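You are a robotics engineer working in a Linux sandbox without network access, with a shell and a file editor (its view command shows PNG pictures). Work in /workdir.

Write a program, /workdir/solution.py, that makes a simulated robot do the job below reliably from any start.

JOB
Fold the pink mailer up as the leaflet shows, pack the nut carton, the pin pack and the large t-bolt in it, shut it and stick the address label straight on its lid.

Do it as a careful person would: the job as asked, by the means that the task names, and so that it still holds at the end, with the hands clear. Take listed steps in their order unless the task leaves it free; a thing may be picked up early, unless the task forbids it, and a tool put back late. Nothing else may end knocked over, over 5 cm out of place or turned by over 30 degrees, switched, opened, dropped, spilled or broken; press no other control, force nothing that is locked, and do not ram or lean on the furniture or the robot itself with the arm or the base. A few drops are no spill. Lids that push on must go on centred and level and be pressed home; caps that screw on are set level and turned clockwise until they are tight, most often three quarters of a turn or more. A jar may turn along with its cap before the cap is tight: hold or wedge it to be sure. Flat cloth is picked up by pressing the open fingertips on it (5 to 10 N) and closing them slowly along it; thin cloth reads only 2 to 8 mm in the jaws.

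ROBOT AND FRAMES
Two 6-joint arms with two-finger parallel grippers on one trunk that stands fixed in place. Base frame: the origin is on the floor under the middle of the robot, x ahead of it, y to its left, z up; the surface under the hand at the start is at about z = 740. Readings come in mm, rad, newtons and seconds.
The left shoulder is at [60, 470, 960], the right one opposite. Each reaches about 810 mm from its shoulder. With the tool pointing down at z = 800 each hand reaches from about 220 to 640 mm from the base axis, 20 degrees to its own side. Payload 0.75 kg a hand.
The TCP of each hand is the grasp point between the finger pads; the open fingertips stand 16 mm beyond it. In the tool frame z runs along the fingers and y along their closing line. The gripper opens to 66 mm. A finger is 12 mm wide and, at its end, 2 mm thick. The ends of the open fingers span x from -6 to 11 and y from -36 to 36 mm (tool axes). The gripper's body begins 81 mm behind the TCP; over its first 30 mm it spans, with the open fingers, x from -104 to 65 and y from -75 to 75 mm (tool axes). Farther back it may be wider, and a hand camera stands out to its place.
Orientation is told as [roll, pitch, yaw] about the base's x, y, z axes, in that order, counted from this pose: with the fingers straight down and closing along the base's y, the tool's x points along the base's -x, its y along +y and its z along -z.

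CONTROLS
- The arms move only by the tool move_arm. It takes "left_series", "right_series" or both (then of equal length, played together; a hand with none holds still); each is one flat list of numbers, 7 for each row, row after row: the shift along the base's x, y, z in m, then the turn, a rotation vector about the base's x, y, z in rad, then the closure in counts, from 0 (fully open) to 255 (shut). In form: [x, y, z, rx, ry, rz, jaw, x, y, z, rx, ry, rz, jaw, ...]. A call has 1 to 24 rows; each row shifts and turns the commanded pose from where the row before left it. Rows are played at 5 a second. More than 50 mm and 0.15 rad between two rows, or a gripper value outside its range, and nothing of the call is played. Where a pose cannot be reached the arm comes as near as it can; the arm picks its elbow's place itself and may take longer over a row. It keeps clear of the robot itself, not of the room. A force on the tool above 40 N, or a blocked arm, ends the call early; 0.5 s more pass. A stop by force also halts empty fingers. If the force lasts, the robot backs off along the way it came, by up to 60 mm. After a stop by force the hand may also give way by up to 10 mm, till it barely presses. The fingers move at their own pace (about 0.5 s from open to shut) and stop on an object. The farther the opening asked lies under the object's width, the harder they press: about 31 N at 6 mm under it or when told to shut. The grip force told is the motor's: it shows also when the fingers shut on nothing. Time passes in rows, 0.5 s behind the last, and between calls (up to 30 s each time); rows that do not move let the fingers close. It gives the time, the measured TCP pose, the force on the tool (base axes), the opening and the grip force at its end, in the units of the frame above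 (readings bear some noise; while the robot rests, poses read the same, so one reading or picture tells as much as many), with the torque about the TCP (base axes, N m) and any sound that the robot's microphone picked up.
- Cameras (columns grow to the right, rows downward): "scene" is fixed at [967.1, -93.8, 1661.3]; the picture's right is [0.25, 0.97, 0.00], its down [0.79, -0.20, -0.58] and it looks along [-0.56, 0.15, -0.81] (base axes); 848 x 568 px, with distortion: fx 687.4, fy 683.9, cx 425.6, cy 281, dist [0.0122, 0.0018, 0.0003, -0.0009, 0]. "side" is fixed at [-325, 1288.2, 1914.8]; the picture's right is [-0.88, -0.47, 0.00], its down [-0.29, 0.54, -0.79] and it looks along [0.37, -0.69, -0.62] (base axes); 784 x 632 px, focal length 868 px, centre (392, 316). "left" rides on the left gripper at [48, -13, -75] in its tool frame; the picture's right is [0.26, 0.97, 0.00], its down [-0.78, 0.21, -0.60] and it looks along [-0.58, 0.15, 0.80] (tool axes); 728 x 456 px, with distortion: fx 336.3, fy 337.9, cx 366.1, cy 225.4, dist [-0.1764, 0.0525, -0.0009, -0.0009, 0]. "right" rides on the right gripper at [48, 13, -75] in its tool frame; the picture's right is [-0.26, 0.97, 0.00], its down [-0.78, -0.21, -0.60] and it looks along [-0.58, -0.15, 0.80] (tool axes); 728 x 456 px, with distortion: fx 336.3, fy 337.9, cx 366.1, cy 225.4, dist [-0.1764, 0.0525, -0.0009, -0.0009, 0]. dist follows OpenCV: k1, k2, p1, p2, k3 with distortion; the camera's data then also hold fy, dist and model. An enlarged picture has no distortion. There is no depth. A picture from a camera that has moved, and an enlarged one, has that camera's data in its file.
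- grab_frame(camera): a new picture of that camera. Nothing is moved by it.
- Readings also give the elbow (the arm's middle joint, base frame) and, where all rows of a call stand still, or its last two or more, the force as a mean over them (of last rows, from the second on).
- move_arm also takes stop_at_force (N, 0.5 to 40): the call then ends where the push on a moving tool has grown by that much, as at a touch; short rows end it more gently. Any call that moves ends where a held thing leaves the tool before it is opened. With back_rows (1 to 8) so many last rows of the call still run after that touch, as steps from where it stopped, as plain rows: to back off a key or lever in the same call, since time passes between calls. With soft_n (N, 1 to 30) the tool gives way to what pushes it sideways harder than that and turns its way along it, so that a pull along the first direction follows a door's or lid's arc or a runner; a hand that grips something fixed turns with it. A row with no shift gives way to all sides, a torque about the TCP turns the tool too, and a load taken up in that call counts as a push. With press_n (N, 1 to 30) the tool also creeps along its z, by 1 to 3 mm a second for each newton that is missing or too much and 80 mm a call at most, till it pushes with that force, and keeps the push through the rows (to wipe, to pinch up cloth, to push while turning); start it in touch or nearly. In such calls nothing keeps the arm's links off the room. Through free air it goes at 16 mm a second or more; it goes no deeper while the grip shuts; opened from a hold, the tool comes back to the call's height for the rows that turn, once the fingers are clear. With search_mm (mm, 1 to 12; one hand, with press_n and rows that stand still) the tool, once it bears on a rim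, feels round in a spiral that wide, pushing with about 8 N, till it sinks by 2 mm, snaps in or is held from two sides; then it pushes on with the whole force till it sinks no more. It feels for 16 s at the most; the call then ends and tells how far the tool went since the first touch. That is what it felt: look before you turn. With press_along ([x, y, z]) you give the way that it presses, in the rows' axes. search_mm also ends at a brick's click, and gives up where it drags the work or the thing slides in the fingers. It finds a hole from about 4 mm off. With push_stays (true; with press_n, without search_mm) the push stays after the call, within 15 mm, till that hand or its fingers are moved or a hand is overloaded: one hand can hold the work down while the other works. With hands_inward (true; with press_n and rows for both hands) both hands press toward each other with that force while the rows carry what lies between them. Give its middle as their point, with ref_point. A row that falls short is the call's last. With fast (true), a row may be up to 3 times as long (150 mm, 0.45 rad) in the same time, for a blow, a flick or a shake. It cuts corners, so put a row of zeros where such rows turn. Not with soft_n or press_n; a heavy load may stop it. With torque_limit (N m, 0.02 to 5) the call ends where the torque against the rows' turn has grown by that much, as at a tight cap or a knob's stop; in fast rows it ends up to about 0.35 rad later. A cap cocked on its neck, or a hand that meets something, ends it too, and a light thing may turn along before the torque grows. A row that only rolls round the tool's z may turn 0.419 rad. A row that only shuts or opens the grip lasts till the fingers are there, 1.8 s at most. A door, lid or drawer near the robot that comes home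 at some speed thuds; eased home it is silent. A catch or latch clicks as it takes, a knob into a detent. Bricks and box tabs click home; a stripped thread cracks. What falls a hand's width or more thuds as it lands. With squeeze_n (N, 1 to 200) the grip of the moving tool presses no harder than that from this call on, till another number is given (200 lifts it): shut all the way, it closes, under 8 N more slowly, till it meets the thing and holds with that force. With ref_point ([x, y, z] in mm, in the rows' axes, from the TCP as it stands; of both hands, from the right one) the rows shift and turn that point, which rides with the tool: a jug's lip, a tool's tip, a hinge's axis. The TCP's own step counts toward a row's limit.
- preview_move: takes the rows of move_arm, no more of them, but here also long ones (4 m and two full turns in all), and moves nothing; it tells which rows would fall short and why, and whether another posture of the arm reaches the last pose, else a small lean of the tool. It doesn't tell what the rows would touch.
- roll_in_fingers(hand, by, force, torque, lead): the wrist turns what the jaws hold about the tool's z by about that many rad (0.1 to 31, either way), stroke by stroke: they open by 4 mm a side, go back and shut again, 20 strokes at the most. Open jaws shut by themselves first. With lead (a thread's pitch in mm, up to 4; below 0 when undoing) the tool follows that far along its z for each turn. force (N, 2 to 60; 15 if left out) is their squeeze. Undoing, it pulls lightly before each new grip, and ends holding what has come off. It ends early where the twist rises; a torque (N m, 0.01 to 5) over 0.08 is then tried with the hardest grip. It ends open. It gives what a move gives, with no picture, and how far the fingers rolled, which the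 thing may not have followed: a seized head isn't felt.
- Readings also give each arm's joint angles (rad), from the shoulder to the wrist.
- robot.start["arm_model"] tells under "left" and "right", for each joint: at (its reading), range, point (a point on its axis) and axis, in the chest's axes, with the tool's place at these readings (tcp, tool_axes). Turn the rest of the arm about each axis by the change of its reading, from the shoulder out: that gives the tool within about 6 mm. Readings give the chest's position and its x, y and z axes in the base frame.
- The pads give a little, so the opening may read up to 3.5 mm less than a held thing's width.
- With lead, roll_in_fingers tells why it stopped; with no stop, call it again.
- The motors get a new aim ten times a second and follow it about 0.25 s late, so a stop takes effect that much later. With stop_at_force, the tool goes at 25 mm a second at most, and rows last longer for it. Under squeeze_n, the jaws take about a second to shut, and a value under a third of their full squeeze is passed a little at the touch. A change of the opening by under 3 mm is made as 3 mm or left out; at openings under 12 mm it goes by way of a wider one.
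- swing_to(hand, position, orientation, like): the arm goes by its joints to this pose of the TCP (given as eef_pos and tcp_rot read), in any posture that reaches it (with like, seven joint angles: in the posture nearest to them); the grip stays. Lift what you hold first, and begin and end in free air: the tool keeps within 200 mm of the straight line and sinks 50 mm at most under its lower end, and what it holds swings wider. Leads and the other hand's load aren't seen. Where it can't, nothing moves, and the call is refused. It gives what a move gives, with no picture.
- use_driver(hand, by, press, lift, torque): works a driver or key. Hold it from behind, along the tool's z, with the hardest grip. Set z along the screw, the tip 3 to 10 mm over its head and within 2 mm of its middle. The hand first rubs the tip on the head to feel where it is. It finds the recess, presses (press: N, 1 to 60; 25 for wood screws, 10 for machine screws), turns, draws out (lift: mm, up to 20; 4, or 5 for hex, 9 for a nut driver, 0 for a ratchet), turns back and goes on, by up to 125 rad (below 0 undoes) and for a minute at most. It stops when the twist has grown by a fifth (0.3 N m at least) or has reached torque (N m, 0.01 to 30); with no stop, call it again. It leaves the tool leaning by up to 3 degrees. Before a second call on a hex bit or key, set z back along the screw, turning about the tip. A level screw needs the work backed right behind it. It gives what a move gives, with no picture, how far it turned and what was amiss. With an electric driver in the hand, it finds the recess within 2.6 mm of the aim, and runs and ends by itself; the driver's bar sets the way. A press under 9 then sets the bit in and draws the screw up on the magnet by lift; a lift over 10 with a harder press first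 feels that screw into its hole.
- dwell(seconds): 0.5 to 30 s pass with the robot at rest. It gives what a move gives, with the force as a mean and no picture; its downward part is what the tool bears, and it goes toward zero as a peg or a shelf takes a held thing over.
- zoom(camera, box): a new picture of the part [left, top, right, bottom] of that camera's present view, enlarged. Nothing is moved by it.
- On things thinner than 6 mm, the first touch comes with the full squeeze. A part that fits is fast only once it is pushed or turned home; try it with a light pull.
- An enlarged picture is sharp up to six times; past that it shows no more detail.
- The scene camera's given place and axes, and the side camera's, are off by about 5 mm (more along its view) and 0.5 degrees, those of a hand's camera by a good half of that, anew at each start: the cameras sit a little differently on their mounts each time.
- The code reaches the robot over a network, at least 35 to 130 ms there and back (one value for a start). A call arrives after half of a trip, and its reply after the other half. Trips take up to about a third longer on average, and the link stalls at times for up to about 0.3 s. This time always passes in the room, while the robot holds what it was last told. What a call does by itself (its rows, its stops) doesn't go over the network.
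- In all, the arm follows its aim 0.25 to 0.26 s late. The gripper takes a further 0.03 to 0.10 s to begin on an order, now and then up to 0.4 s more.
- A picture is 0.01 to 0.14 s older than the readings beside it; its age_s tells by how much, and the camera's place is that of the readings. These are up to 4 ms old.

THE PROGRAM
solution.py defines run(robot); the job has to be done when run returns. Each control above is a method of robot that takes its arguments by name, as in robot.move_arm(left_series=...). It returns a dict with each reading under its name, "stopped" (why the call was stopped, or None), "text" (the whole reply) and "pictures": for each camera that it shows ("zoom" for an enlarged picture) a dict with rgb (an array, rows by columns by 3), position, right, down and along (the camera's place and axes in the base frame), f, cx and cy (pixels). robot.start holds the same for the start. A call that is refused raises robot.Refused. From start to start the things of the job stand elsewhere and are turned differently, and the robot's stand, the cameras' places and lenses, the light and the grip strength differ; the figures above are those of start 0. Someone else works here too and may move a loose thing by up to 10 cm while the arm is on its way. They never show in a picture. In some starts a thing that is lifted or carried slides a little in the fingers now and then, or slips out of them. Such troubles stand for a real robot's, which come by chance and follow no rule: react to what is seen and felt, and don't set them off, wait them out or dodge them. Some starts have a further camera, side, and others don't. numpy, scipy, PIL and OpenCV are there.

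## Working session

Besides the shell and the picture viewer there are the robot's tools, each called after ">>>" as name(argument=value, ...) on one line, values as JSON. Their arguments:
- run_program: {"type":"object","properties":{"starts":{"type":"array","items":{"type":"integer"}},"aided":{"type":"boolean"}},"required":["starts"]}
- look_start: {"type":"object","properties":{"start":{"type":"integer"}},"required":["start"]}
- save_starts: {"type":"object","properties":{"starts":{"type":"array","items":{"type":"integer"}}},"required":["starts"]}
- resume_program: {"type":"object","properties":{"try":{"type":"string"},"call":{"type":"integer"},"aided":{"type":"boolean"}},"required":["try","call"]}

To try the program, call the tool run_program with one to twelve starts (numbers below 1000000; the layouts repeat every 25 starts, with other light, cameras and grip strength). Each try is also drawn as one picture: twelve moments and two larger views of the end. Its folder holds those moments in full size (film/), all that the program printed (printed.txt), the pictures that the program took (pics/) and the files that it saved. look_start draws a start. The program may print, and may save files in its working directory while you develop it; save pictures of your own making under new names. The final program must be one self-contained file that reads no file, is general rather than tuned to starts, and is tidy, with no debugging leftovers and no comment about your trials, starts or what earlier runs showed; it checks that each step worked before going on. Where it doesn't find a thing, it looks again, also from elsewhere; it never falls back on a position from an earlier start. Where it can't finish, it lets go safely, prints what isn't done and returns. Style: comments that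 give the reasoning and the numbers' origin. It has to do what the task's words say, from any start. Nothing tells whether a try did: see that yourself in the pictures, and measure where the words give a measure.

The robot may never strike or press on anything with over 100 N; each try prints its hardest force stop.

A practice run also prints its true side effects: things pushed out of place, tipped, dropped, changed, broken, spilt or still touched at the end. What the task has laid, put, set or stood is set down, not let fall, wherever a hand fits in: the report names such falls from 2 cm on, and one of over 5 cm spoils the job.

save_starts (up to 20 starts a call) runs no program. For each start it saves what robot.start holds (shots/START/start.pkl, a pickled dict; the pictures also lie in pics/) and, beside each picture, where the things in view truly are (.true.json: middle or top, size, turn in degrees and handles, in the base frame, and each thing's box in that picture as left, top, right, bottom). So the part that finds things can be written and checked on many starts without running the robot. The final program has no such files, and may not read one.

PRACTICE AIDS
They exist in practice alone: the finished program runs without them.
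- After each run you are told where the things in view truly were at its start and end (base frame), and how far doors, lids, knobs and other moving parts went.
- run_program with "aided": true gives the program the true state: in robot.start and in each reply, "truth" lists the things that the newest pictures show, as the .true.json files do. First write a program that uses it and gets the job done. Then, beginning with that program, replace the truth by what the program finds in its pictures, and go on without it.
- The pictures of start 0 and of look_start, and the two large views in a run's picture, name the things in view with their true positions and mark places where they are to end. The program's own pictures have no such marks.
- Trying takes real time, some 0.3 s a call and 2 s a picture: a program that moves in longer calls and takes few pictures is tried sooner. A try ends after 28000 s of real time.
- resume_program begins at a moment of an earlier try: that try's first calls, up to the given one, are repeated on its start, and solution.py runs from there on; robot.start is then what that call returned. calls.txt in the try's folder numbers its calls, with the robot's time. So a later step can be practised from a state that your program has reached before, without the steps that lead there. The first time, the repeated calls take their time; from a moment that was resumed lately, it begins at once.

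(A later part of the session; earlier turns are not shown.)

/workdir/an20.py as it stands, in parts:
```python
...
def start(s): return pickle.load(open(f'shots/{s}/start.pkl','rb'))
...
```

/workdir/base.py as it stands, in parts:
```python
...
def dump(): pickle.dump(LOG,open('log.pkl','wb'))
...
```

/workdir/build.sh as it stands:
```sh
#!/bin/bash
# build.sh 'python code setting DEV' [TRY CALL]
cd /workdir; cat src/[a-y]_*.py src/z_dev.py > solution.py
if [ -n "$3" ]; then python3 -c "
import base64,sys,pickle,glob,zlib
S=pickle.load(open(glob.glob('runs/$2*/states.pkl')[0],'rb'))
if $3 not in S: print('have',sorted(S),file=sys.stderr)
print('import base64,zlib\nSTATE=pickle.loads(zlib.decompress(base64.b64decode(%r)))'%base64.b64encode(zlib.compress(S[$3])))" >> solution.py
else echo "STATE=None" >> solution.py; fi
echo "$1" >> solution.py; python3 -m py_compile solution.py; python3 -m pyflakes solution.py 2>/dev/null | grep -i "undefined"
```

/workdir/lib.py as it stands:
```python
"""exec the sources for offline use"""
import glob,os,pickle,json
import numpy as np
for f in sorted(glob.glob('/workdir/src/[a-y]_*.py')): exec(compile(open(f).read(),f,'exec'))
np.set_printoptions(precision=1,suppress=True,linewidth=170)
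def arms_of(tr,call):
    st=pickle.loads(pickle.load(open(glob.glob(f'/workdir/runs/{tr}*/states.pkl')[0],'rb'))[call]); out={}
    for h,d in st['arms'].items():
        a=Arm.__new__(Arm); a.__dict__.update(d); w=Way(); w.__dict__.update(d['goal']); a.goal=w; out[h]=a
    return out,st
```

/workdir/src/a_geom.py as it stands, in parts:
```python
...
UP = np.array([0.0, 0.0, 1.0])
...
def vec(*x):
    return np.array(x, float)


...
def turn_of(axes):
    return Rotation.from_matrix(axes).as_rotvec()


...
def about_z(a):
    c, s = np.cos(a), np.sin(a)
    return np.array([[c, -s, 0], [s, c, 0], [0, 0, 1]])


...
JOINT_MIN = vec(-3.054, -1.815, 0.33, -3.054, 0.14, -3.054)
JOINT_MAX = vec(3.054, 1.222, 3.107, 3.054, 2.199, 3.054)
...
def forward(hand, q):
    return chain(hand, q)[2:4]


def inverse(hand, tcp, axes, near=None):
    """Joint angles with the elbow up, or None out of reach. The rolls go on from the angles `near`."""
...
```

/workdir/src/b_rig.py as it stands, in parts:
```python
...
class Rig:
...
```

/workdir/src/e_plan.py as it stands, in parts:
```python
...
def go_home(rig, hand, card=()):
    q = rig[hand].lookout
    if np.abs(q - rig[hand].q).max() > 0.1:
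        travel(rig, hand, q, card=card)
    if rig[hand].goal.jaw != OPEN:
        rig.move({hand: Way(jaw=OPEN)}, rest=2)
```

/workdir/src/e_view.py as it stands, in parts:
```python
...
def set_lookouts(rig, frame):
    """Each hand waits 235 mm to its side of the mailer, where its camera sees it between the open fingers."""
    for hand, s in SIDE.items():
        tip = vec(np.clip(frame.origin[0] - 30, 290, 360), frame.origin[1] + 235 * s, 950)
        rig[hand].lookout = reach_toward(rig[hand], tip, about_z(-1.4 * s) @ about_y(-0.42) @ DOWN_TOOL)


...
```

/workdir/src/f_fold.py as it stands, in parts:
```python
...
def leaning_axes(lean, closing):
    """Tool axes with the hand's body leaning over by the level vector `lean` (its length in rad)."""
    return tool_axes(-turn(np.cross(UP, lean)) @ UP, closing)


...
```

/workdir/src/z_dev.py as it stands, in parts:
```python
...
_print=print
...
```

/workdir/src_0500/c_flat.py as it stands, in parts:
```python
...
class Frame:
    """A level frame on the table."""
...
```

>>> run_program(starts=[0,1,2], aided=true)

```text
start 0: the program ran to its end; ended at 781 s after 344 calls; force stops 0; side effects: none; picture: runs/052_start0/film.png
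truly, at the start (base frame, mm): pink mailer middle [361.0, 2.0, 741.0], turned -93.0 degrees; nut carton middle [427.0, 401.0, 760.0], turned 60.0 degrees; pink mailer inside top [365.0, 2.0, 742.0], turned -93.0 degrees; pin pack middle [395.0, 338.0, 761.0], turned 60.0 degrees; large t-bolt middle [462.0, 461.0, 760.0], turned 60.0 degrees; address label middle [299.0, -318.0, 815.0], turned -76.0 degrees; pink mailer front wall middle [279.0, 7.0, 741.0], turned to 0.0 degrees (shut 90.0, open 0.0); pink mailer right outer wall middle [355.0, -112.0, 741.0], turned to -0.0 degrees (shut 90.0, open 0.0); pink mailer back wall middle [444.0, -2.0, 741.0], turned to -0.0 degrees (shut 90.0, open 0.0); pink mailer right front ear middle [275.0, -100.0, 741.0], turned to -0.0 degrees (shut 90.0, open 0.0); pink mailer right wall top middle [353.0, -144.0, 741.0], turned to 0.0 degrees (shut 90.0, open 0.0); pink mailer right back ear middle [436.0, -108.0, 741.0], turned to 0.0 degrees (shut 90.0, open 0.0); pink mailer right inner wall middle [352.0, -174.0, 741.0], turned to 0.0 degrees (shut 90.0, open 0.0); pink mailer left outer wall middle [367.0, 117.0, 741.0], turned to -0.0 degrees (shut 90.0, open 0.0); pink mailer left front ear middle [286.0, 113.0, 741.0], turned to -0.0 degrees (shut 90.0, open 0.0); pink mailer left back ear middle [447.0, 105.0, 741.0], turned to 0.0 degrees (shut 90.0, open 0.0)
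truly, at the end (base frame, mm): pink mailer middle [364.0, 32.0, 776.0], turned -92.0 degrees; nut carton middle [427.0, 401.0, 760.0], turned 60.0 degrees; pink mailer inside top [367.0, 32.0, 774.0], turned -92.0 degrees; pin pack middle [395.0, 338.0, 761.0], turned 60.0 degrees; large t-bolt middle [462.0, 461.0, 760.0], turned 60.0 degrees; address label middle [299.0, -318.0, 815.0], turned -76.0 degrees; pink mailer left inner wall middle [410.0, 144.0, 825.0], turned to 63.2 degrees (shut 90.0, open 0.0); pink mailer left wall top middle [395.0, 162.0, 806.0], turned to 25.6 degrees (shut 90.0, open 0.0); pink mailer right inner wall middle [364.0, -144.0, 783.0], turned to 18.4 degrees (shut 90.0, open 0.0); label feeder middle [341.0, -308.0, 777.0], turned -76.0 degrees; pink mailer left front ear middle [361.0, 116.0, 821.0], turned to 89.0 degrees (shut 90.0, open 0.0); pink mailer right wall top middle [359.0, -114.0, 776.0], turned to 0.1 degrees (shut 90.0, open 0.0); pink mailer right front ear middle [355.0, -51.0, 821.0], turned to 91.1 degrees (shut 90.0, open 0.0); pink mailer left outer wall middle [380.0, 139.0, 790.0], turned to 40.5 degrees (shut 90.0, open 0.0); pink mailer right outer wall middle [360.0, -83.0, 776.0], turned to 0.6 degrees (shut 90.0, open 0.0); sample board middle [427.0, 401.0, 749.0], turned 60.0 degrees
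truly, parts that move: pink mailer front wall turns from 90 (shut) to 0 (open) degrees: 0 at the start, 0 to 143.4 on the way, 82 at the end; pink mailer right outer wall turns from 90 (shut) to 0 (open) degrees: -0 at the start, -0.1 to 0.6 on the way, 0.6 at the end; pink mailer back wall turns from 90 (shut) to 0 (open) degrees: -0 at the start, -0.4 to 87 on the way, 40.4 at the end; pink mailer right front ear turns from 90 (shut) to 0 (open) degrees: -0 at the start, -11.3 to 172 on the way, 91.1 at the end; pink mailer right wall top turns from 90 (shut) to 0 (open) degrees: 0 at the start, 0 to 2.9 on the way, 0.1 at the end; pink mailer right back ear turns from 90 (shut) to 0 (open) degrees: 0 at the start, 0 to 172 on the way, 87.4 at the end; pink mailer right inner wall turns from 90 (shut) to 0 (open) degrees: 0 at the start, 0 to 44.7 on the way, 18.4 at the end; pink mailer left outer wall turns from 90 (shut) to 0 (open) degrees: -0 at the start, -0.1 to 90.4 on the way, 40.5 at the end
[322] form the box: the tabs of the left wall do not click in
[344] Giving up: the mailer does not look as it should. Not done: form the box, pack the nut carton, pack the pin pack, pack the large t-bolt, fold the flap, fold the left wing, fold the right wing, lower the lid, shut the lid, stick the label on, press the label down
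end: call 344 t 780 cpu 127 retries [] last form the box

start 1: the program ran to its end; ended at 425 s after 174 calls; force stops 0; side effects: none; picture: runs/052_start1/film.png
truly, at the start (base frame, mm): pink mailer middle [387.0, -165.0, 741.0], turned -108.0 degrees; nut carton middle [470.0, 222.0, 760.0], turned -10.0 degrees; pink mailer inside top [391.0, -166.0, 742.0], turned -108.0 degrees; pin pack middle [400.0, 230.0, 761.0], turned -10.0 degrees; large t-bolt middle [538.0, 210.0, 760.0], turned -10.0 degrees; address label middle [389.0, -475.0, 815.0], turned -61.0 degrees; pink mailer front wall middle [309.0, -140.0, 741.0], turned to 0.0 degrees (shut 90.0, open 0.0); pink mailer right front ear middle [277.0, -242.0, 741.0], turned to -0.0 degrees (shut 90.0, open 0.0); pink mailer right outer wall middle [352.0, -274.0, 741.0], turned to -0.0 degrees (shut 90.0, open 0.0); pink mailer left front ear middle [343.0, -38.0, 741.0], turned to -0.0 degrees (shut 90.0, open 0.0); pink mailer right wall top middle [342.0, -304.0, 741.0], turned to 0.0 degrees (shut 90.0, open 0.0); pink mailer left outer wall middle [422.0, -55.0, 741.0], turned to -0.0 degrees (shut 90.0, open 0.0); pink mailer back wall middle [465.0, -190.0, 741.0], turned to -0.0 degrees (shut 90.0, open 0.0); pink mailer right inner wall middle [333.0, -333.0, 741.0], turned to 0.0 degrees (shut 90.0, open 0.0); pink mailer right back ear middle [431.0, -291.0, 741.0], turned to 0.0 degrees (shut 90.0, open 0.0); pink mailer left wall top middle [432.0, -26.0, 741.0], turned to 0.0 degrees (shut 90.0, open 0.0)
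truly, at the end (base frame, mm): pink mailer middle [383.0, -49.0, 741.0], turned -91.0 degrees; nut carton middle [470.0, 222.0, 760.0], turned -10.0 degrees; pink mailer inside top [387.0, -49.0, 742.0], turned -91.0 degrees; pin pack middle [400.0, 230.0, 761.0], turned -10.0 degrees; large t-bolt middle [538.0, 210.0, 760.0], turned -10.0 degrees; address label middle [389.0, -475.0, 815.0], turned -61.0 degrees; pink mailer right inner wall middle [379.0, -225.0, 750.0], turned to 18.5 degrees (shut 90.0, open 0.0); pink mailer left inner wall middle [387.0, 127.0, 750.0], turned to 18.3 degrees (shut 90.0, open 0.0); pink mailer left front ear middle [329.0, 59.0, 768.0], turned to -0.7 degrees (shut 90.0, open 0.0); pink mailer right front ear middle [324.0, -155.0, 768.0], turned to -0.7 degrees (shut 90.0, open 0.0); pink mailer right wall top middle [380.0, -195.0, 741.0], turned to 0.8 degrees (shut 90.0, open 0.0); pink mailer left wall top middle [387.0, 97.0, 741.0], turned to 0.2 degrees (shut 90.0, open 0.0); sample board middle [470.0, 222.0, 749.0], turned -10.0 degrees; pink mailer right outer wall middle [381.0, -164.0, 741.0], turned to 0.0 degrees (shut 90.0, open 0.0); pink mailer left outer wall middle [386.0, 66.0, 741.0], turned to 0.0 degrees (shut 90.0, open 0.0); label feeder middle [426.0, -454.0, 777.0], turned -61.0 degrees
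truly, parts that move: pink mailer front wall turns from 90 (shut) to 0 (open) degrees: 0 at the start, 0 to 142.1 on the way, 83.9 at the end; pink mailer right front ear turns from 90 (shut) to 0 (open) degrees: -0 at the start, -8.6 to 0.1 on the way, -0.7 at the end; pink mailer right outer wall turns from 90 (shut) to 0 (open) degrees: -0 at the start, -0.1 to 0.7 on the way, 0 at the end; pink mailer left front ear turns from 90 (shut) to 0 (open) degrees: -0 at the start, -8.6 to -0 on the way, -0.7 at the end; pink mailer right wall top turns from 90 (shut) to 0 (open) degrees: 0 at the start, 0 to 1.3 on the way, 0.8 at the end; pink mailer left outer wall turns from 90 (shut) to 0 (open) degrees: -0 at the start, -0.1 to -0 on the way, 0 at the end; pink mailer back wall turns from 90 (shut) to 0 (open) degrees: -0 at the start, -0.1 to -0 on the way, -0 at the end; pink mailer right inner wall turns from 90 (shut) to 0 (open) degrees: 0 at the start, 0 to 44.6 on the way, 18.5 at the end
[164] lift the left back ear: the hands cannot get at the left back ear
[166] lift the left back ear: the hands cannot get at the left back ear
[168] lift the left back ear: the hands cannot get at the left back ear
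[170] lift the left back ear: the hands cannot get at the left back ear
[172] lift the left back ear: the hands cannot get at the left back ear
[174] Giving up: could not lift the left back ear. Not done: lift the left back ear, fold the left back ear, lift the right back ear, fold the right back ear, raise the back, fold the left front ear, fold the right front ear, form the box, pack the nut carton, pack the pin pack, pack the large t-bolt, fold the flap, fold the left wing, fold the right wing, lower the lid, shut the lid, stick the label on, press the label down
end: call 174 t 360 cpu 119 retries [('lift the front', 2), ('lift the left back ear', 6)] last lift the left back ear

start 2: the program ran to its end; ended at 272 s after 157 calls; force stops 0; side effects: none; picture: runs/052_start2/film.png
truly, at the start (base frame, mm): pink mailer middle [322.0, -67.0, 741.0], turned -96.0 degrees; nut carton middle [432.0, 294.0, 760.0], turned -106.0 degrees; pink mailer inside top [326.0, -68.0, 742.0], turned -96.0 degrees; pin pack middle [447.0, 362.0, 761.0], turned -106.0 degrees; large t-bolt middle [414.0, 226.0, 760.0], turned -106.0 degrees; address label middle [340.0, -422.0, 815.0], turned -71.0 degrees; pink mailer front wall middle [240.0, -59.0, 741.0], turned to 0.0 degrees (shut 90.0, open 0.0); pink mailer right front ear middle [231.0, -166.0, 741.0], turned to -0.0 degrees (shut 90.0, open 0.0); pink mailer right outer wall middle [311.0, -182.0, 741.0], turned to -0.0 degrees (shut 90.0, open 0.0); pink mailer left front ear middle [252.0, 47.0, 741.0], turned to -0.0 degrees (shut 90.0, open 0.0); pink mailer left inner wall middle [339.0, 109.0, 741.0], turned to 0.0 degrees (shut 90.0, open 0.0); pink mailer left wall top middle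 [336.0, 78.0, 741.0], turned to 0.0 degrees (shut 90.0, open 0.0); pink mailer right wall top middle [307.0, -213.0, 741.0], turned to 0.0 degrees (shut 90.0, open 0.0); pink mailer left outer wall middle [333.0, 47.0, 741.0], turned to -0.0 degrees (shut 90.0, open 0.0); pink mailer back wall middle [404.0, -75.0, 741.0], turned to -0.0 degrees (shut 90.0, open 0.0); pink mailer right inner wall middle [304.0, -244.0, 741.0], turned to 0.0 degrees (shut 90.0, open 0.0)
truly, at the end (base frame, mm): pink mailer middle [350.0, -22.0, 741.0], turned -94.0 degrees; nut carton middle [432.0, 294.0, 760.0], turned -106.0 degrees; pink mailer inside top [354.0, -22.0, 742.0], turned -94.0 degrees; pin pack middle [447.0, 362.0, 761.0], turned -106.0 degrees; large t-bolt middle [414.0, 226.0, 760.0], turned -106.0 degrees; address label middle [340.0, -422.0, 815.0], turned -71.0 degrees; pink mailer left inner wall middle [363.0, 153.0, 750.0], turned to 18.5 degrees (shut 90.0, open 0.0); pink mailer right inner wall middle [337.0, -197.0, 751.0], turned to 18.5 degrees (shut 90.0, open 0.0); pink mailer left wall top middle [361.0, 124.0, 741.0], turned to 0.0 degrees (shut 90.0, open 0.0); label feeder middle [380.0, -408.0, 777.0], turned -71.0 degrees; pink mailer right wall top middle [339.0, -168.0, 741.0], turned to 0.9 degrees (shut 90.0, open 0.0); pink mailer left outer wall middle [359.0, 93.0, 741.0], turned to 0.0 degrees (shut 90.0, open 0.0); pink mailer left front ear middle [278.0, 91.0, 741.0], turned to 0.0 degrees (shut 90.0, open 0.0); sample board middle [432.0, 294.0, 749.0], turned -106.0 degrees; pink mailer right outer wall middle [341.0, -137.0, 741.0], turned to 0.0 degrees (shut 90.0, open 0.0); pink mailer right front ear middle [261.0, -122.0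, 741.0], turned to 0.0 degrees (shut 90.0, open 0.0)
truly, parts that move: pink mailer front wall turns from 90 (shut) to 0 (open) degrees: 0 at the start, 0 to 0.1 on the way, 0.1 at the end; pink mailer right front ear turns from 90 (shut) to 0 (open) degrees: -0 at the start, -0 to -0 on the way, 0 at the end; pink mailer right outer wall turns from 90 (shut) to 0 (open) degrees: -0 at the start, -0.1 to 0.1 on the way, 0 at the end; pink mailer left front ear turns from 90 (shut) to 0 (open) degrees: -0 at the start, -0 to -0 on the way, 0 at the end; pink mailer left inner wall turns from 90 (shut) to 0 (open) degrees: 0 at the start, 0 to 44.4 on the way, 18.5 at the end; pink mailer left wall top turns from 90 (shut) to 0 (open) degrees: 0 at the start, 0 to 5.4 on the way, 0 at the end; pink mailer right wall top turns from 90 (shut) to 0 (open) degrees: 0 at the start, 0 to 6.2 on the way, 0.9 at the end; pink mailer left outer wall turns from 90 (shut) to 0 (open) degrees: -0 at the start, -0.1 to -0 on the way, 0 at the end
[108] lift the front: a move was stopped: a row fell short
[121] lift the front: a move was stopped: a row fell short
[130] lift the front: a move was stopped: a row fell short
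[139] lift the front: a move was stopped: a row fell short
[152] lift the front: a move was stopped: a row fell short
[157] Giving up: could not lift the front. Not done: lift the front, fold the front, lift the left back ear, fold the left back ear, lift the right back ear, fold the right back ear, raise the back, fold the left front ear, fold the right front ear, form the box, pack the nut carton, pack the pin pack, pack the large t-bolt, fold the flap, fold the left wing, fold the right wing, lower the lid, shut the lid, stick the label on, press the label down
end: call 157 t 271 cpu 32 retries [('lift the front', 6)] last lift the front
```

```bash
cd /workdir && tail -22 runs/052_start0/log.txt; echo; tail -32 runs/052_start1/log.txt; echo; tail -32 runs/052_start2/log.txt; ls runs/052_start*/ | head -70
```

```text
 187  437s seen (361.1 5.3 -4.6) true (362 4 -4) t0 rbe=98/94 sh [0.9, 0.95]
 187 == raise the back 1
     plan back r ([-10, 54, -1], 1.3) ([-10.0, 110.0, 0.15, 0.9, 0.79], 0.3)
 206  482s seen (361.1 4.7 -3.7) true (363 4 -4) t0 back=28/28 rbe=98/89 sh [0.91]
     plan back r ([-6.23, 54.0, 1.0], 1.0)
 219  514s seen (362.2 5.1 -3.6) true (364 5 -4) t0 back=43/43 rbe=98/90 sh [0.91]
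 226  526s seen (363.2 4.8 -3.7) true (364 5 -3) t0 back=43/? rbe=98/90 sh [0.9, 0.91]
  PLACE [370.  20.] -4
     plan mailer l ([5.0, 115.0, 0.15, 0.0, 4.71], 0.0) ([5.0, -115.0, 0.15, 0.0, 4.71], 0.0)
 245  573s seen (369.5 19.3 -4.2) true (371 19 -4) t0 rbe=98/90 sh [0.89, 0.92]
 245 == fold the left front ear 1
     plan left front ear l ([0.4, 1.0], 2.0) ([-98.0, -66.0, -0.3, 1.0], 1.8)
 266  621s seen (369.6 23.8 -4.5) true (370 23 -4) t0 front=77/? lfe=98/93 rbe=98/90 sh [0.87, 0.91]
 266 == fold the right front ear 1
     plan right front ear r ([0.3, -1.0], 0.7) ([-98.0, 50.0, 0.6, -1.0], 2.0)
 285  665s seen (371.2 23.6 -3.4) true (372 23 -3) t0 front=80/? lfe=98/74 rfe=90/93 rbe=98/90 sh [0.89, 0.9]
 285 == form the box 1
     plan back r ([-1.42, 44.0, -1.0], 0.2) ([-10.0, 110.0, 0.15, 0.0, 3.14], 0.1)
 301  694s seen (372.3 24.6 -3.4) true (372 23 -4) t0 rbe=98/89 sh [0.93]
     plan left wall l ([-0.0, -1.0], 0.5)
>> form the box: the tabs of the left wall do not click in
>> Giving up: the mailer does not look as it should. Not done: form the box, pack the nut carton, pack the pin pack, pack the large t-bolt, fold the flap, fold the left wing, fold the right wing, lower the lid, shut the lid, stick the label on, press the label down

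     plan right inner r ([0.0, 0.0, -1.0], 0.0)
 117  234s seen (385.0 -50.0 -1.7) true (382 -48 -1) t0 ri=19/18 sh [0.91, 0.92]
 117 == lift the front 1
     plan front r ([-40.0, 0.0, 1.0], 0.0)
 129  260s seen (385.2 -50.5 -1.9) true (383 -48 -1) t0 front=6/? sh [0.91, 0.93]
 129 == lift the front 2
     plan front r ([-40.0, 0.0, 1.0], 0.0)
 141  284s seen (385.7 -50.8 -1.8) true (383 -49 -1) t0 front=14/? sh [0.92, 0.92]
 141 == fold the front 1
     plan front l ([-35.0, -0.2, 1.0], 0.2) ([22.0, -50.0, 0.55, 0.9, 1.57], 0.5)
 164  360s seen (383.8 -51.8 -1.9) true (383 -49 -1) t0 front=86/? lfe=0/0 rfe=0/0 sh [0.9, 0.94]
  PLACE [380. -50.] 0
 164 == lift the left back ear 1
>> lift the left back ear: the hands cannot get at the left back ear
 166  360s seen (383.6 -51.6 -2.0) true (383 -49 -1) t0 lbe=-1/? sh [0.91, 0.93]
  PLACE [380. -50.] 0
 166 == lift the left back ear 2
>> lift the left back ear: the hands cannot get at the left back ear
 168  360s seen (384.0 -51.7 -1.9) true (383 -49 -1) t0 lbe=2/? sh [0.92, 0.93]
  PLACE [380. -50.] 0
 168 == lift the left back ear 3
>> lift the left back ear: the hands cannot get at the left back ear
 170  360s seen (383.8 -51.6 -1.9) true (383 -49 -1) t0 lbe=-2/? sh [0.92, 0.94]
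  PLACE [380. -50.] 0
 170 == lift the left back ear 4
>> lift the left back ear: the hands cannot get at the left back ear
 172  360s seen (383.7 -51.5 -2.0) true (383 -49 -1) t0 lbe=2/? sh [0.92, 0.93]
  PLACE [380. -50.] 0
 172 == lift the left back ear 5
>> lift the left back ear: the hands cannot get at the left back ear
 174  360s seen (383.8 -51.6 -2.0) true (383 -49 -1) t0 lbe=2/? sh [0.91, 0.93]
>> Giving up: could not lift the left back ear. Not done: lift the left back ear, fold the left back ear, lift the right back ear, fold the right back ear, raise the back, fold the left front ear, fold the right front ear, form the box, pack the nut carton, pack the pin pack, pack the large t-bolt, fold the flap, fold the left wing, fold the right wing, lower the lid, shut the lid, stick the label on, press the label down

 101  194s seen (351.3 -30.8 -3.9) true (355 -30 -4) t0 ri=18/18 sh [0.93, 0.94]
 101 == lift the front 1
     plan front l ([-40.0, 0.0, -1.0], 0.0)
   ! call 106 left hand out of reach, approached as far as the arm can: row 3 (row 3: the arm would meet the robot's body; short by 29.0 mm and 
   trouble in pinch_lift 1510 ('l dP [0. 0. 0.] F [ 1. -1. 12.] op 64.6', array([271.3,  14.8, 741.3])) ('r dP [-0.8 -0.1  1.4] F [3. 0. 0.] op 64.4', array([ 319.2, -265.1,  951.4]))
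>> lift the front: a move was stopped: a row fell short
 113  211s seen (349.1 -29.8 -3.9) true (354 -28 -4) t0 front=-1/? sh [0.93, 0.93]
 113 == lift the front 2
     plan front l ([-40.0, 0.0, -1.0], 0.0)
   ! call 119 left hand out of reach, approached as far as the arm can: row 3 (row 3: the arm would meet the robot's body; short by 9.0 mm and 0
   trouble in pinch_lift 1510 ('l dP [0. 0. 0.] F [ 0. -2. 22.] op 64.5', array([268.2,  14.4, 741.2])) ('r dP [-0.8  0.3  0. ] F [2. 0. 0.] op 64.4', array([ 318.4, -264.9,  951.4]))
>> lift the front: a move was stopped: a row fell short
 126  228s seen (346.0 -23.0 -4.3) true (350 -22 -4) t0 front=-1/? sh [0.92, 0.94]
 126 == lift the front 3
     plan front l ([-40.0, 0.0, -1.0], 0.0)
   ! call 128 left hand out of reach, approached as far as the arm can: row 4 (row 4: the arm would meet the robot's body; short by 10.0 mm and 
   trouble in pinch_lift 1508 ('l dP [0. 0. 0.] F [ 0. -1.  3.] op 64.6', array([264.3,  27.8, 750.5])) ('r dP [-0.6 -0.3 -0.3] F [ 1.  1. -1.] op 64.4', array([ 317.9, -265.2,  951.1]))
>> lift the front: a move was stopped: a row fell short
 135  241s seen (345.7 -24.2 -4.3) true (350 -22 -4) t0 front=0/? sh [0.94, 0.94]
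 135 == lift the front 4
     plan front l ([-40.0, 0.0, -1.0], 0.0)
   ! call 137 left hand out of reach, approached as far as the arm can: row 4 (row 4: the arm would meet the robot's body; short by 8.0 mm and 0
   trouble in pinch_lift 1508 ('l dP [0. 0. 0.] F [ 2. -1.  2.] op 64.6', array([266.3,  25.6, 752.5])) ('r dP [0. 0. 0.] F [-0.  0. -0.] op 64.4', array([ 317.9, -265.2,  951.1]))
>> lift the front: a move was stopped: a row fell short
 144  254s seen (345.5 -24.3 -4.4) true (350 -22 -4) t0 front=-1/? sh [0.94, 0.93]
 144 == lift the front 5
     plan front l ([-40.0, 0.0, -1.0], 0.0)
   ! call 150 left hand out of reach, approached as far as the arm can: row 2 (row 2: the arm would meet the robot's body; short by 4.0 mm and 0
   trouble in pinch_lift 1510 ('l dP [0. 0. 0.] F [ 0. -1.  5.] op 64.7', array([264.5,  25.4, 741.5])) ('r dP [0.  0.  0.6] F [ 1. -1. -1.] op 64.4', array([ 317.9, -265.2,  951.7]))
>> lift the front: a move was stopped: a row fell short
 157  271s seen (346.0 -23.3 -4.5) true (350 -22 -4) t0 front=0/? sh [0.94, 0.94]
>> Giving up: could not lift the front. Not done: lift the front, fold the front, lift the left back ear, fold the left back ear, lift the right back ear, fold the right back ear, raise the back, fold the left front ear, fold the right front ear, form the box, pack the nut carton, pack the pin pack, pack the large t-bolt, fold the flap, fold the left wing, fold the right wing, lower the lid, shut the lid, stick the label on, press the label down
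runs/052_start0/:
calls.txt
film
film.png
log.txt
pics
printed.txt
solution.py
states.pkl
truth.pkl
view_0333.pkl
view_0336.pkl
view_0340.pkl
view_0344.pkl

runs/052_start1/:
calls.txt
film
film.png
log.txt
pics
printed.txt
solution.py
states.pkl
truth.pkl

runs/052_start2/:
calls.txt
film
film.png
log.txt
pics
printed.txt
s_0107_trouble_scene.jpg
s_0108_trouble_side.jpg
s_0120_trouble_scene.jpg
s_0121_trouble_side.jpg
s_0129_trouble_scene.jpg
s_0130_trouble_side.jpg
s_0138_trouble_scene.jpg
s_0139_trouble_side.jpg
s_0151_trouble_scene.jpg
s_0152_trouble_side.jpg
solution.py
states.pkl
truth.pkl
```

View /workdir/runs/052_start0/film.png

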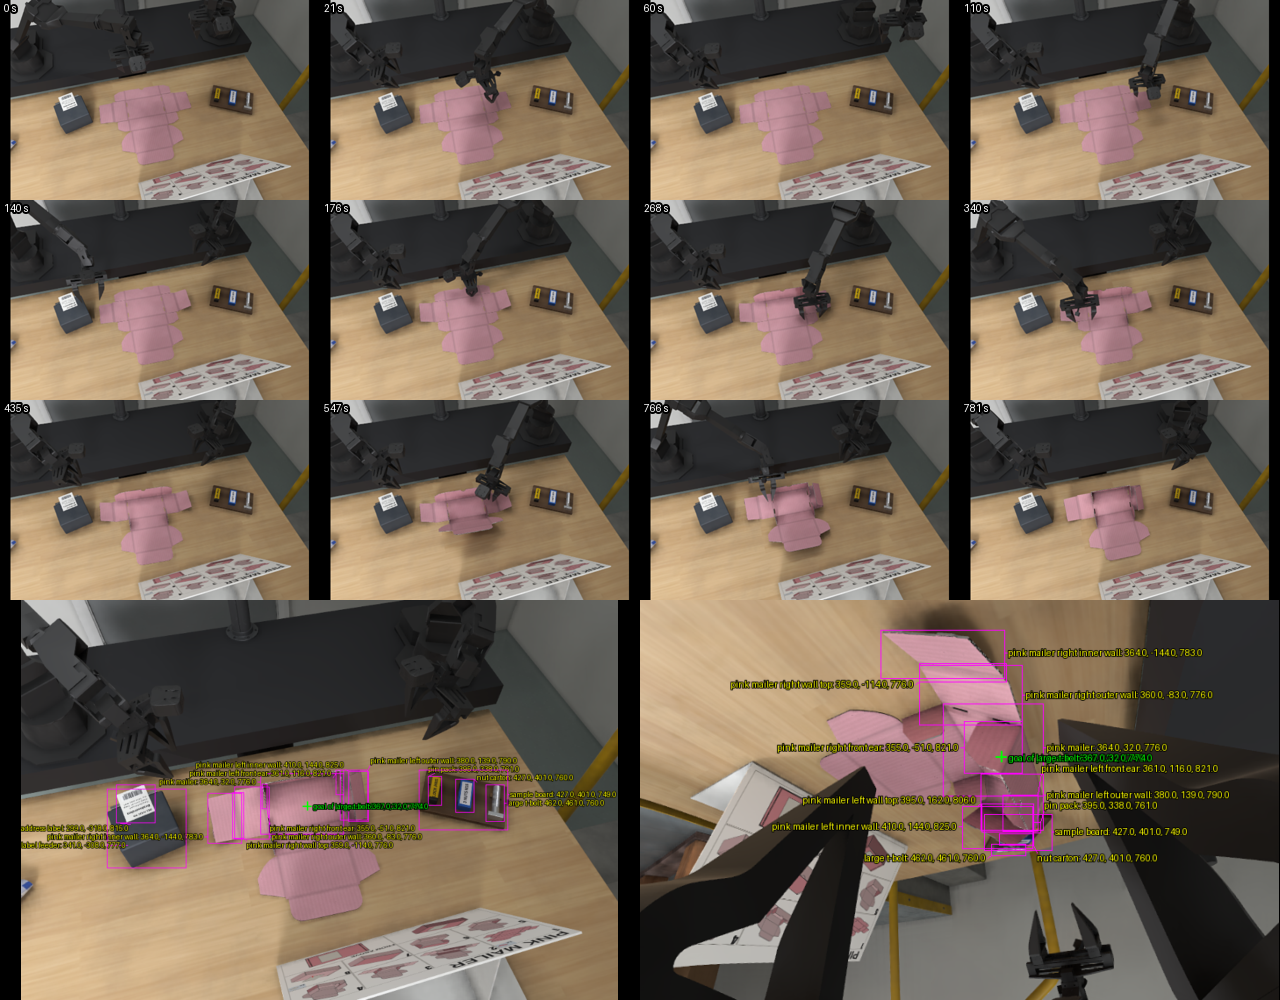

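```bash
cd /workdir && sed -n 298,335p runs/052_start0/calls.txt | cut -c1-160; cat feas.py; cat montage.py
```

```text
298 689.0 s move_arm
299 693.0 s move_arm
300 694.1 s move_arm
301 694.2 s zoom
302 698.0 s move_arm
303 699.6 s move_arm
304 700.6 s move_arm
305 707.7 s move_arm
306 709.9 s move_arm
307 716.5 s dwell
308 719.5 s move_arm
309 725.4 s move_arm
310 726.9 s move_arm
311 729.7 s move_arm
312 731.9 s move_arm
313 733.9 s move_arm
314 736.6 s move_arm
315 738.8 s move_arm
316 741.0 s move_arm
317 743.8 s move_arm
318 746.0 s move_arm
319 748.0 s move_arm
320 751.0 s move_arm
321 753.1 s move_arm
322 755.1 s move_arm
323 757.5 s move_arm
324 758.9 s move_arm
325 760.8 s move_arm
326 762.2 s move_arm
327 765.7 s move_arm
328 767.4 s move_arm
329 772.8 s move_arm
330 773.7 s move_arm
331 774.9 s move_arm
332 775.0 s zoom
333 775.0 s zoom
334 776.7 s move_arm
335 776.7 s zoom
"""rehearse on stored rooms: feas.py stage layout[:x,y,yaw] ..."""
from lib import *
import sys,time
class Robot:
    def __init__(r):
        d=r.start={}
        for h in SIDE:
            q=vec(.7,0,1.5,0,1.6,.7);p,R=forward(h,q);d.update({h+'_eef_pos':p,h+'_tcp_rot':Rotation.from_matrix(R@DOWN_TOOL).as_euler('xyz'),h+'_joint angles':np.insert(q,2,0),h+'_opening':66,h+'_contact_force':np.zeros(3),h+'_torque':np.zeros(3)})
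ROOMS=pickle.load(open('rooms.pkl','rb'))
def rig_for(s):
    rig=Rig(Robot()); R=ROOMS[s]
    rig.room=Room({th:Frame(*R[th.name],752 if th in ITEMS else 740) for th in(BOARD,FEEDER,*ITEMS)},R['taken']); return rig,Frame(*R['B'])
BOX={**finished_side('left'),**finished_side('right')}
def short(w): return ''.join(x[0] for x in w.split() if x!='the')
def line(rig,M,steps,why=False):
    out=[]
    for st in steps:
        res=[]
        for act in st.acts:
            r=Rehearsal(rig,M.frame)
            try: act(r,M); res.append('%.1f'%r.cost)
            except Trouble as e: res.append('X' if 'get at' in str(e) else 'X(%s)'%str(e)[4:44])
        out.append(short(st.what)+' '+'/'.join(res)); M=M.bent(st.usual)
    return ' | '.join(out)
import lib
if __name__=='__main__':
    stage=sys.argv[1]; steps={'flat':lambda:creasing_steps()+forming_steps(),'pack':packing_steps,'shut':shutting_steps}[stage]()
    for a in sys.argv[2:]:
        s,*p=a.split(':'); rig,B=rig_for(int(s)); M=Mailer(B).bent({} if stage=='flat' else BOX); t=time.time()
        if stage=='shut': rig.room=rig.room.without(*ITEMS)
        if p: x,y,w=eval(p[0]); F=Frame(x,y,rad(w))
        else:
            fr=[Frame(x,y,rad(w)) for x in range(300,421,10) for y in range(-200,101,10) for w in range(-36,37,4)]
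            F=next((f for f in sorted(fr,key=lambda f:((f.origin[0]-380)/45)**2+(f.origin[1]/80)**2+(f.yaw/.3)**2) if route(rig,M,f)),B)
        print(s,'from',B.origin[:2].round(),round(np.degrees(B.yaw)),'at',F.origin[:2],round(np.degrees(F.yaw)),line(rig,Mailer(F,M.angles),steps),'%.0fs'%(time.time()-t),flush=True)
import sys,cv2,numpy as np
def montage(files,out,cols=3,w=640,labels=None):
    ims=[]
    for i,f in enumerate(files):
        im=cv2.imread(f) if isinstance(f,str) else f
        h=int(im.shape[0]*w/im.shape[1]); im=cv2.resize(im,(w,h),interpolation=cv2.INTER_AREA)
        t=labels[i] if labels else (f[-28:] if isinstance(f,str) else str(i))
        cv2.putText(im,t,(4,16),0,0.5,(0,0,0),3);cv2.putText(im,t,(4,16),0,0.5,(0,255,255),1)
        ims.append(im)
    H=max(i.shape[0] for i in ims)
    ims=[np.pad(i,((0,H-i.shape[0]),(0,0),(0,0))) for i in ims]
    while len(ims)%cols: ims.append(np.zeros_like(ims[0]))
    cv2.imwrite(out,np.vstack([np.hstack(ims[i:i+cols]) for i in range(0,len(ims),cols)]))
if __name__=='__main__':
    montage(sys.argv[4:],sys.argv[1],int(sys.argv[2]),int(sys.argv[3]))
```

```bash
cd /workdir
./build.sh "DEV.update(snap=('roll_side','snap_tabs'),cams=('scene','side'),mm=90,stop='pack')" 052_start0 285
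```

```text
(no output)
```

>>> resume_program(try="052_start0", call=285, aided=true)

```text
start 0: the program ran to its end; ended at 752 s after 56 calls; force stops 0; side effects: none; picture: runs/053_start0/film.png
truly, at the start (base frame, mm): pink mailer middle [361.0, 2.0, 741.0], turned -93.0 degrees; nut carton middle [427.0, 401.0, 760.0], turned 60.0 degrees; pink mailer inside top [365.0, 2.0, 742.0], turned -93.0 degrees; pin pack middle [395.0, 338.0, 761.0], turned 60.0 degrees; large t-bolt middle [462.0, 461.0, 760.0], turned 60.0 degrees; address label middle [299.0, -318.0, 815.0], turned -76.0 degrees; pink mailer front wall middle [279.0, 7.0, 741.0], turned to 0.0 degrees (shut 90.0, open 0.0); pink mailer right outer wall middle [355.0, -112.0, 741.0], turned to -0.0 degrees (shut 90.0, open 0.0); pink mailer back wall middle [444.0, -2.0, 741.0], turned to -0.0 degrees (shut 90.0, open 0.0); pink mailer right front ear middle [275.0, -100.0, 741.0], turned to -0.0 degrees (shut 90.0, open 0.0); pink mailer right wall top middle [353.0, -144.0, 741.0], turned to 0.0 degrees (shut 90.0, open 0.0); pink mailer right back ear middle [436.0, -108.0, 741.0], turned to 0.0 degrees (shut 90.0, open 0.0); pink mailer right inner wall middle [352.0, -174.0, 741.0], turned to 0.0 degrees (shut 90.0, open 0.0); pink mailer left outer wall middle [367.0, 117.0, 741.0], turned to -0.0 degrees (shut 90.0, open 0.0); pink mailer left front ear middle [286.0, 113.0, 741.0], turned to -0.0 degrees (shut 90.0, open 0.0); pink mailer left back ear middle [447.0, 105.0, 741.0], turned to 0.0 degrees (shut 90.0, open 0.0)
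truly, at the end (base frame, mm): pink mailer middle [371.0, 24.0, 741.0], turned -96.0 degrees; nut carton middle [427.0, 401.0, 760.0], turned 60.0 degrees; pink mailer inside top [375.0, 24.0, 742.0], turned -96.0 degrees; pin pack middle [395.0, 338.0, 761.0], turned 60.0 degrees; large t-bolt middle [462.0, 461.0, 760.0], turned 60.0 degrees; address label middle [299.0, -318.0, 815.0], turned -76.0 degrees; label feeder middle [341.0, -308.0, 777.0], turned -76.0 degrees; pink mailer left inner wall middle [381.0, 124.0, 806.0], turned to 62.8 degrees (shut 90.0, open 0.0); pink mailer left wall top middle [383.0, 147.0, 788.0], turned to 32.2 degrees (shut 90.0, open 0.0); pink mailer right inner wall middle [354.0, -151.0, 750.0], turned to 18.4 degrees (shut 90.0, open 0.0); pink mailer left front ear middle [345.0, 111.0, 772.0], turned to 88.8 degrees (shut 90.0, open 0.0); pink mailer left outer wall middle [381.0, 128.0, 763.0], turned to 49.6 degrees (shut 90.0, open 0.0); pink mailer right wall top middle [357.0, -121.0, 741.0], turned to 0.1 degrees (shut 90.0, open 0.0); pink mailer right front ear middle [329.0, -54.0, 772.0], turned to 93.2 degrees (shut 90.0, open 0.0); pink mailer right lid wing middle [499.0, -88.0, 814.0], turned to 0.1 degrees (shut 90.0, open 0.0); pink mailer right back ear middle [422.0, -65.0, 777.0], turned to 88.4 degrees (shut 90.0, open 0.0)
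truly, parts that move: pink mailer front wall turns from 90 (shut) to 0 (open) degrees: 0 at the start, 0 to 143.4 on the way, 80.4 at the end; pink mailer right outer wall turns from 90 (shut) to 0 (open) degrees: -0 at the start, -0.1 to 0.6 on the way, 0.1 at the end; pink mailer back wall turns from 90 (shut) to 0 (open) degrees: -0 at the start, -0.4 to 88 on the way, 40.9 at the end; pink mailer right front ear turns from 90 (shut) to 0 (open) degrees: -0 at the start, -11.3 to 172 on the way, 93.2 at the end; pink mailer right wall top turns from 90 (shut) to 0 (open) degrees: 0 at the start, 0 to 2.9 on the way, 0.1 at the end; pink mailer right back ear turns from 90 (shut) to 0 (open) degrees: 0 at the start, 0 to 172 on the way, 88.4 at the end; pink mailer right inner wall turns from 90 (shut) to 0 (open) degrees: 0 at the start, 0 to 44.7 on the way, 18.4 at the end; pink mailer left outer wall turns from 90 (shut) to 0 (open) degrees: -0 at the start, -0.1 to 90.1 on the way, 49.6 at the end
[320] form the box: a move was stopped: stopped in row 24 (left hand): the held thing left the tool; the commanded pose is now the measured one
[341] giving up the mailer does not look as it should
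end: call 341 t 750 cpu 6 retries [] last form the box
```

```bash
cd /workdir && cat runs/053_start0/log.txt | cut -c1-220; ls runs/053_start0/*.jpg; rm -f v/a.png; python3 montage.py v/a.png 4 440 $(ls runs/053_start0/s_*.jpg | sed -n 1,16p)
```

```text
 285 == form the box 1
     plan back r ([-1.42, 44.0, -1.0], 0.2) ([-10.0, 110.0, 0.15, 0.0, 3.14], 0.1)
 302  695s seen (374.0 25.7 -2.9) true (373 23 -3) t0 rbe=98/89 sh [0.94]
     plan left wall l ([-0.0, -1.0], 0.4)
 306     roll_side 1723 true (373 23 -3) t0 li=18 rfe=93 ri=18 l dP [-3.9  2.4  0.3] F [ 1. -1.  2.] op 65.8
 310     roll_side 1725 true (372 23 -2) t0 lo=24 lt=13 li=46 rfe=93 l dP [-0.2  0.1  0.4] F [ 3. -3. -0.] op 1.5
 313     roll_side 1726 true (373 23 -3) t0 lt=10 li=40 rfe=93 l dP [ 3.2  1.3 -1.1] F [-5.  8.  2.] op 3.9
 317     roll_side 1728 true (373 23 -3) t0 li=22 rfe=93 ri=18 l dP [ 0.6  0.1 -0.3] F [2. 0. 2.] op 39.8
   ! call 318 stopped in row 24 (left hand): the held thing left the tool; the commanded pose is now the measured one
   trouble in roll_side 1730 ('l dP [0. 0. 0.] F [-0. -0.  1.] op 8.0', array([361.5, 104.4, 759.5])) ('r dP [ 2.  -3.5 -2.2] F [1. 3. 0.] op 0.9', array([400.8, -62.1, 779. ]))
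>> form the box: a move was stopped: stopped in row 24 (left hand): the held thing left the tool; the commanded pose is now the measured one
>> giving up the mailer does not look as it should
runs/053_start0/s_0305_roll_side_scene.jpg
runs/053_start0/s_0306_roll_side_side.jpg
runs/053_start0/s_0309_roll_side_scene.jpg
runs/053_start0/s_0310_roll_side_side.jpg
runs/053_start0/s_0312_roll_side_scene.jpg
runs/053_start0/s_0313_roll_side_side.jpg
runs/053_start0/s_0316_roll_side_scene.jpg
runs/053_start0/s_0317_roll_side_side.jpg
runs/053_start0/s_0319_trouble_scene.jpg
runs/053_start0/s_0320_trouble_side.jpg
```

View /workdir/v/a.png

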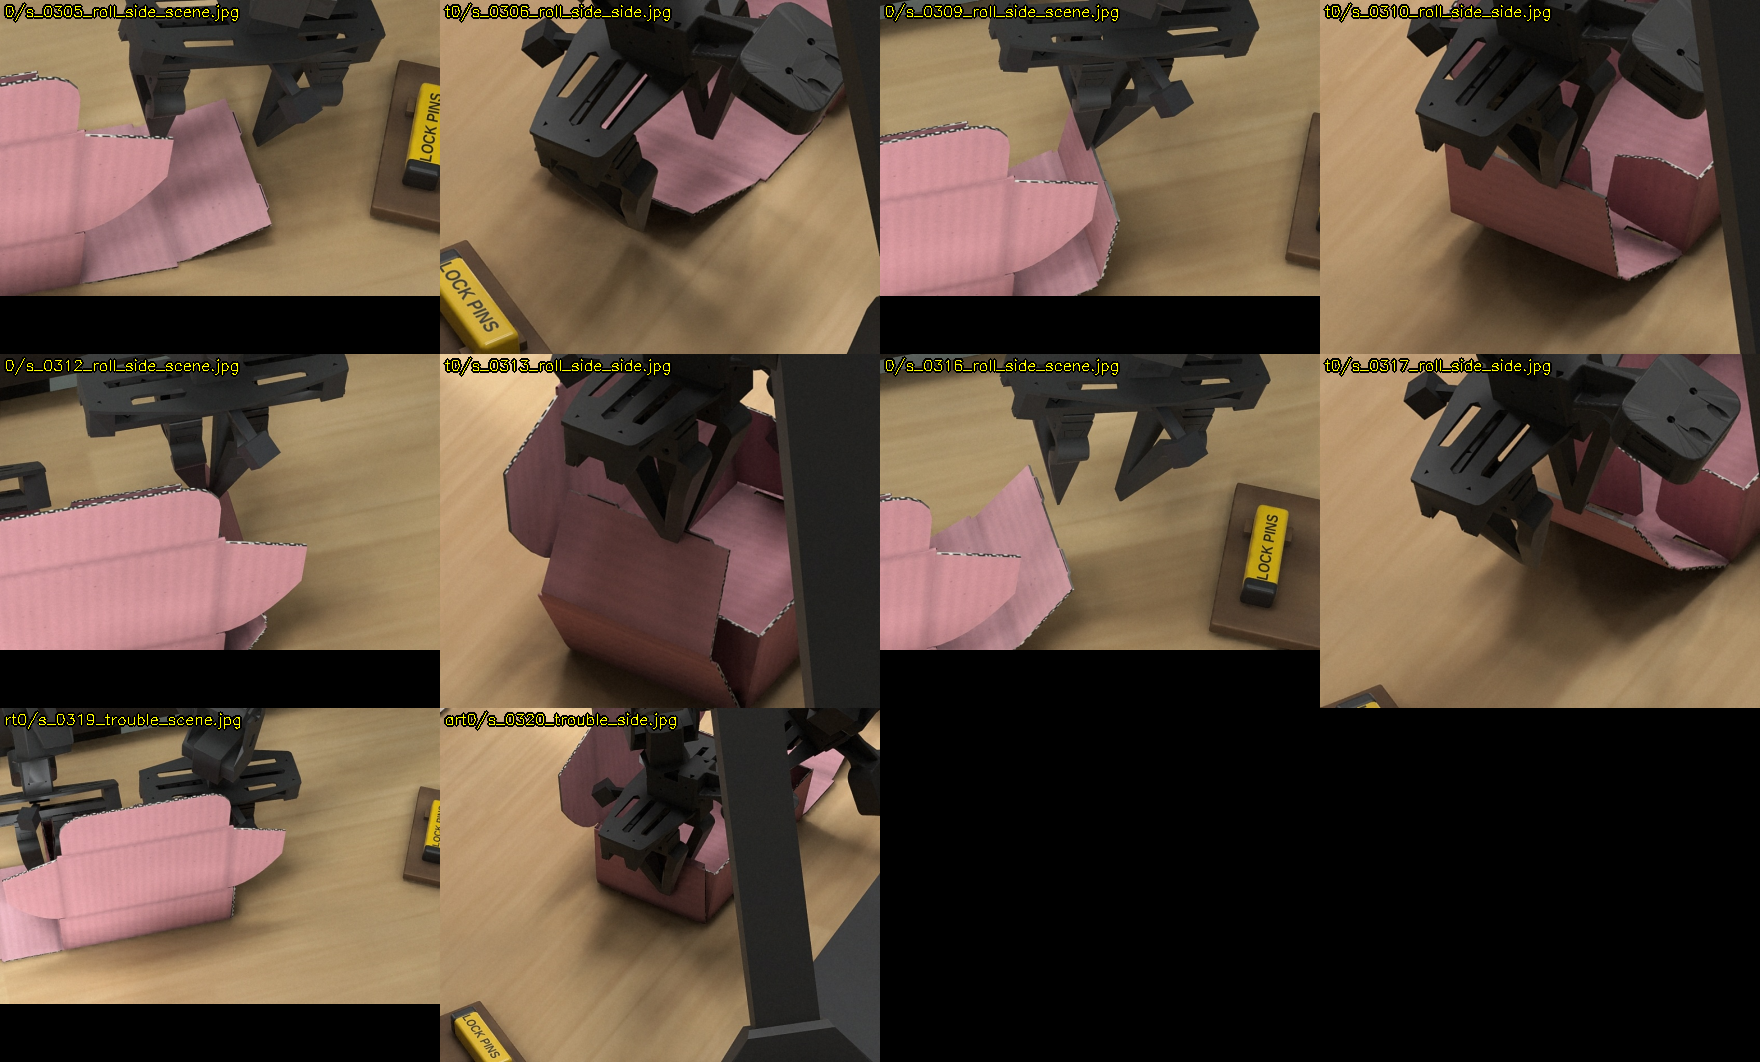

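```bash
cd /workdir && cat > e50.py <<'E'
def _exp(robot):
    rig=Rig(robot); rng=np.random.default_rng(int(robot.start['left_eef_pos'][0])); out=[]
    def row(p0,a0,p1,a1,j): return [*((p1-p0)/1000),*turn_of(a1@a0.T),j]
    def rnd(lean=.6):
        w=rng.uniform(0,2*np.pi); return leaning_axes(rng.uniform(0,lean)*vec(np.cos(w),np.sin(w),0),about_z(rng.uniform(0,2*np.pi))@vec(0,1,0))
    def ok(h,p,a):
        q=inverse(h,p,a); return q is not None and (q>JOINT_MIN+.25).all() and (q<JOINT_MAX-.3).all() and q[4]>.5 and abs(q[3])<1.5 and abs(q[5])<2.6
    set_lookouts(rig,Frame(360,0,0)); go_home(rig,'right'); go_home(rig,'left')
    def lead(h,p,a,j):
        q0=rig[h].q; q1=inverse(h,p+120*UP,a); P=[forward(h,x) for x in np.linspace(q0,q1,6)]+[(p,a)]
        return sum((row(*u,*v,j) for u,v in zip(P,P[1:])),[])
    n=0
    while n<150:
        h='left'; p=vec(360,rng.uniform(-40,200),rng.uniform(757,830)); a=rnd(); j=float(rng.choice([0,255])); d=vec(-190,0,0)
        if not(ok(h,p,a) and ok(h,p+d,a) and ok(h,p+120*UP,a)): continue
        n+=1; r=robot._r.preview_move(left_series=lead(h,p,a,j)+row(p,a,p+d,a,j)); out.append(('plate',h,p,a,j,d,r['text']))
        if n<3: _print(r['text'])
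    n=0
    while n<200:
        pr=vec(rng.uniform(330,420),rng.uniform(-120,0),rng.uniform(757,820)); ar=rnd(.7); p=pr+vec(rng.uniform(-60,60),330,rng.uniform(-30,50)); p[2]=max(p[2],757); a=rnd(.7); d=vec(0,-300,0)
        if not(ok('right',pr,ar) and ok('right',pr+120*UP,ar) and ok('left',p,a) and ok('left',p+d*.8,a) and ok('left',p+120*UP,a)): continue
        n+=1; r=robot._r.preview_move(left_series=lead('left',p,a,0)+row(p,a,p+d,a,0),right_series=lead('right',pr,ar,255)+[0]*6+[255]); out.append(('arm',p,a,pr,ar,d,r['text']))
        if n<3: _print(r['text'])
    pickle.dump(out,open('prev.pkl','wb'))
DEV['run']=_exp
E
./build.sh "$(cat e50.py)"
```

```text
(no output)
```

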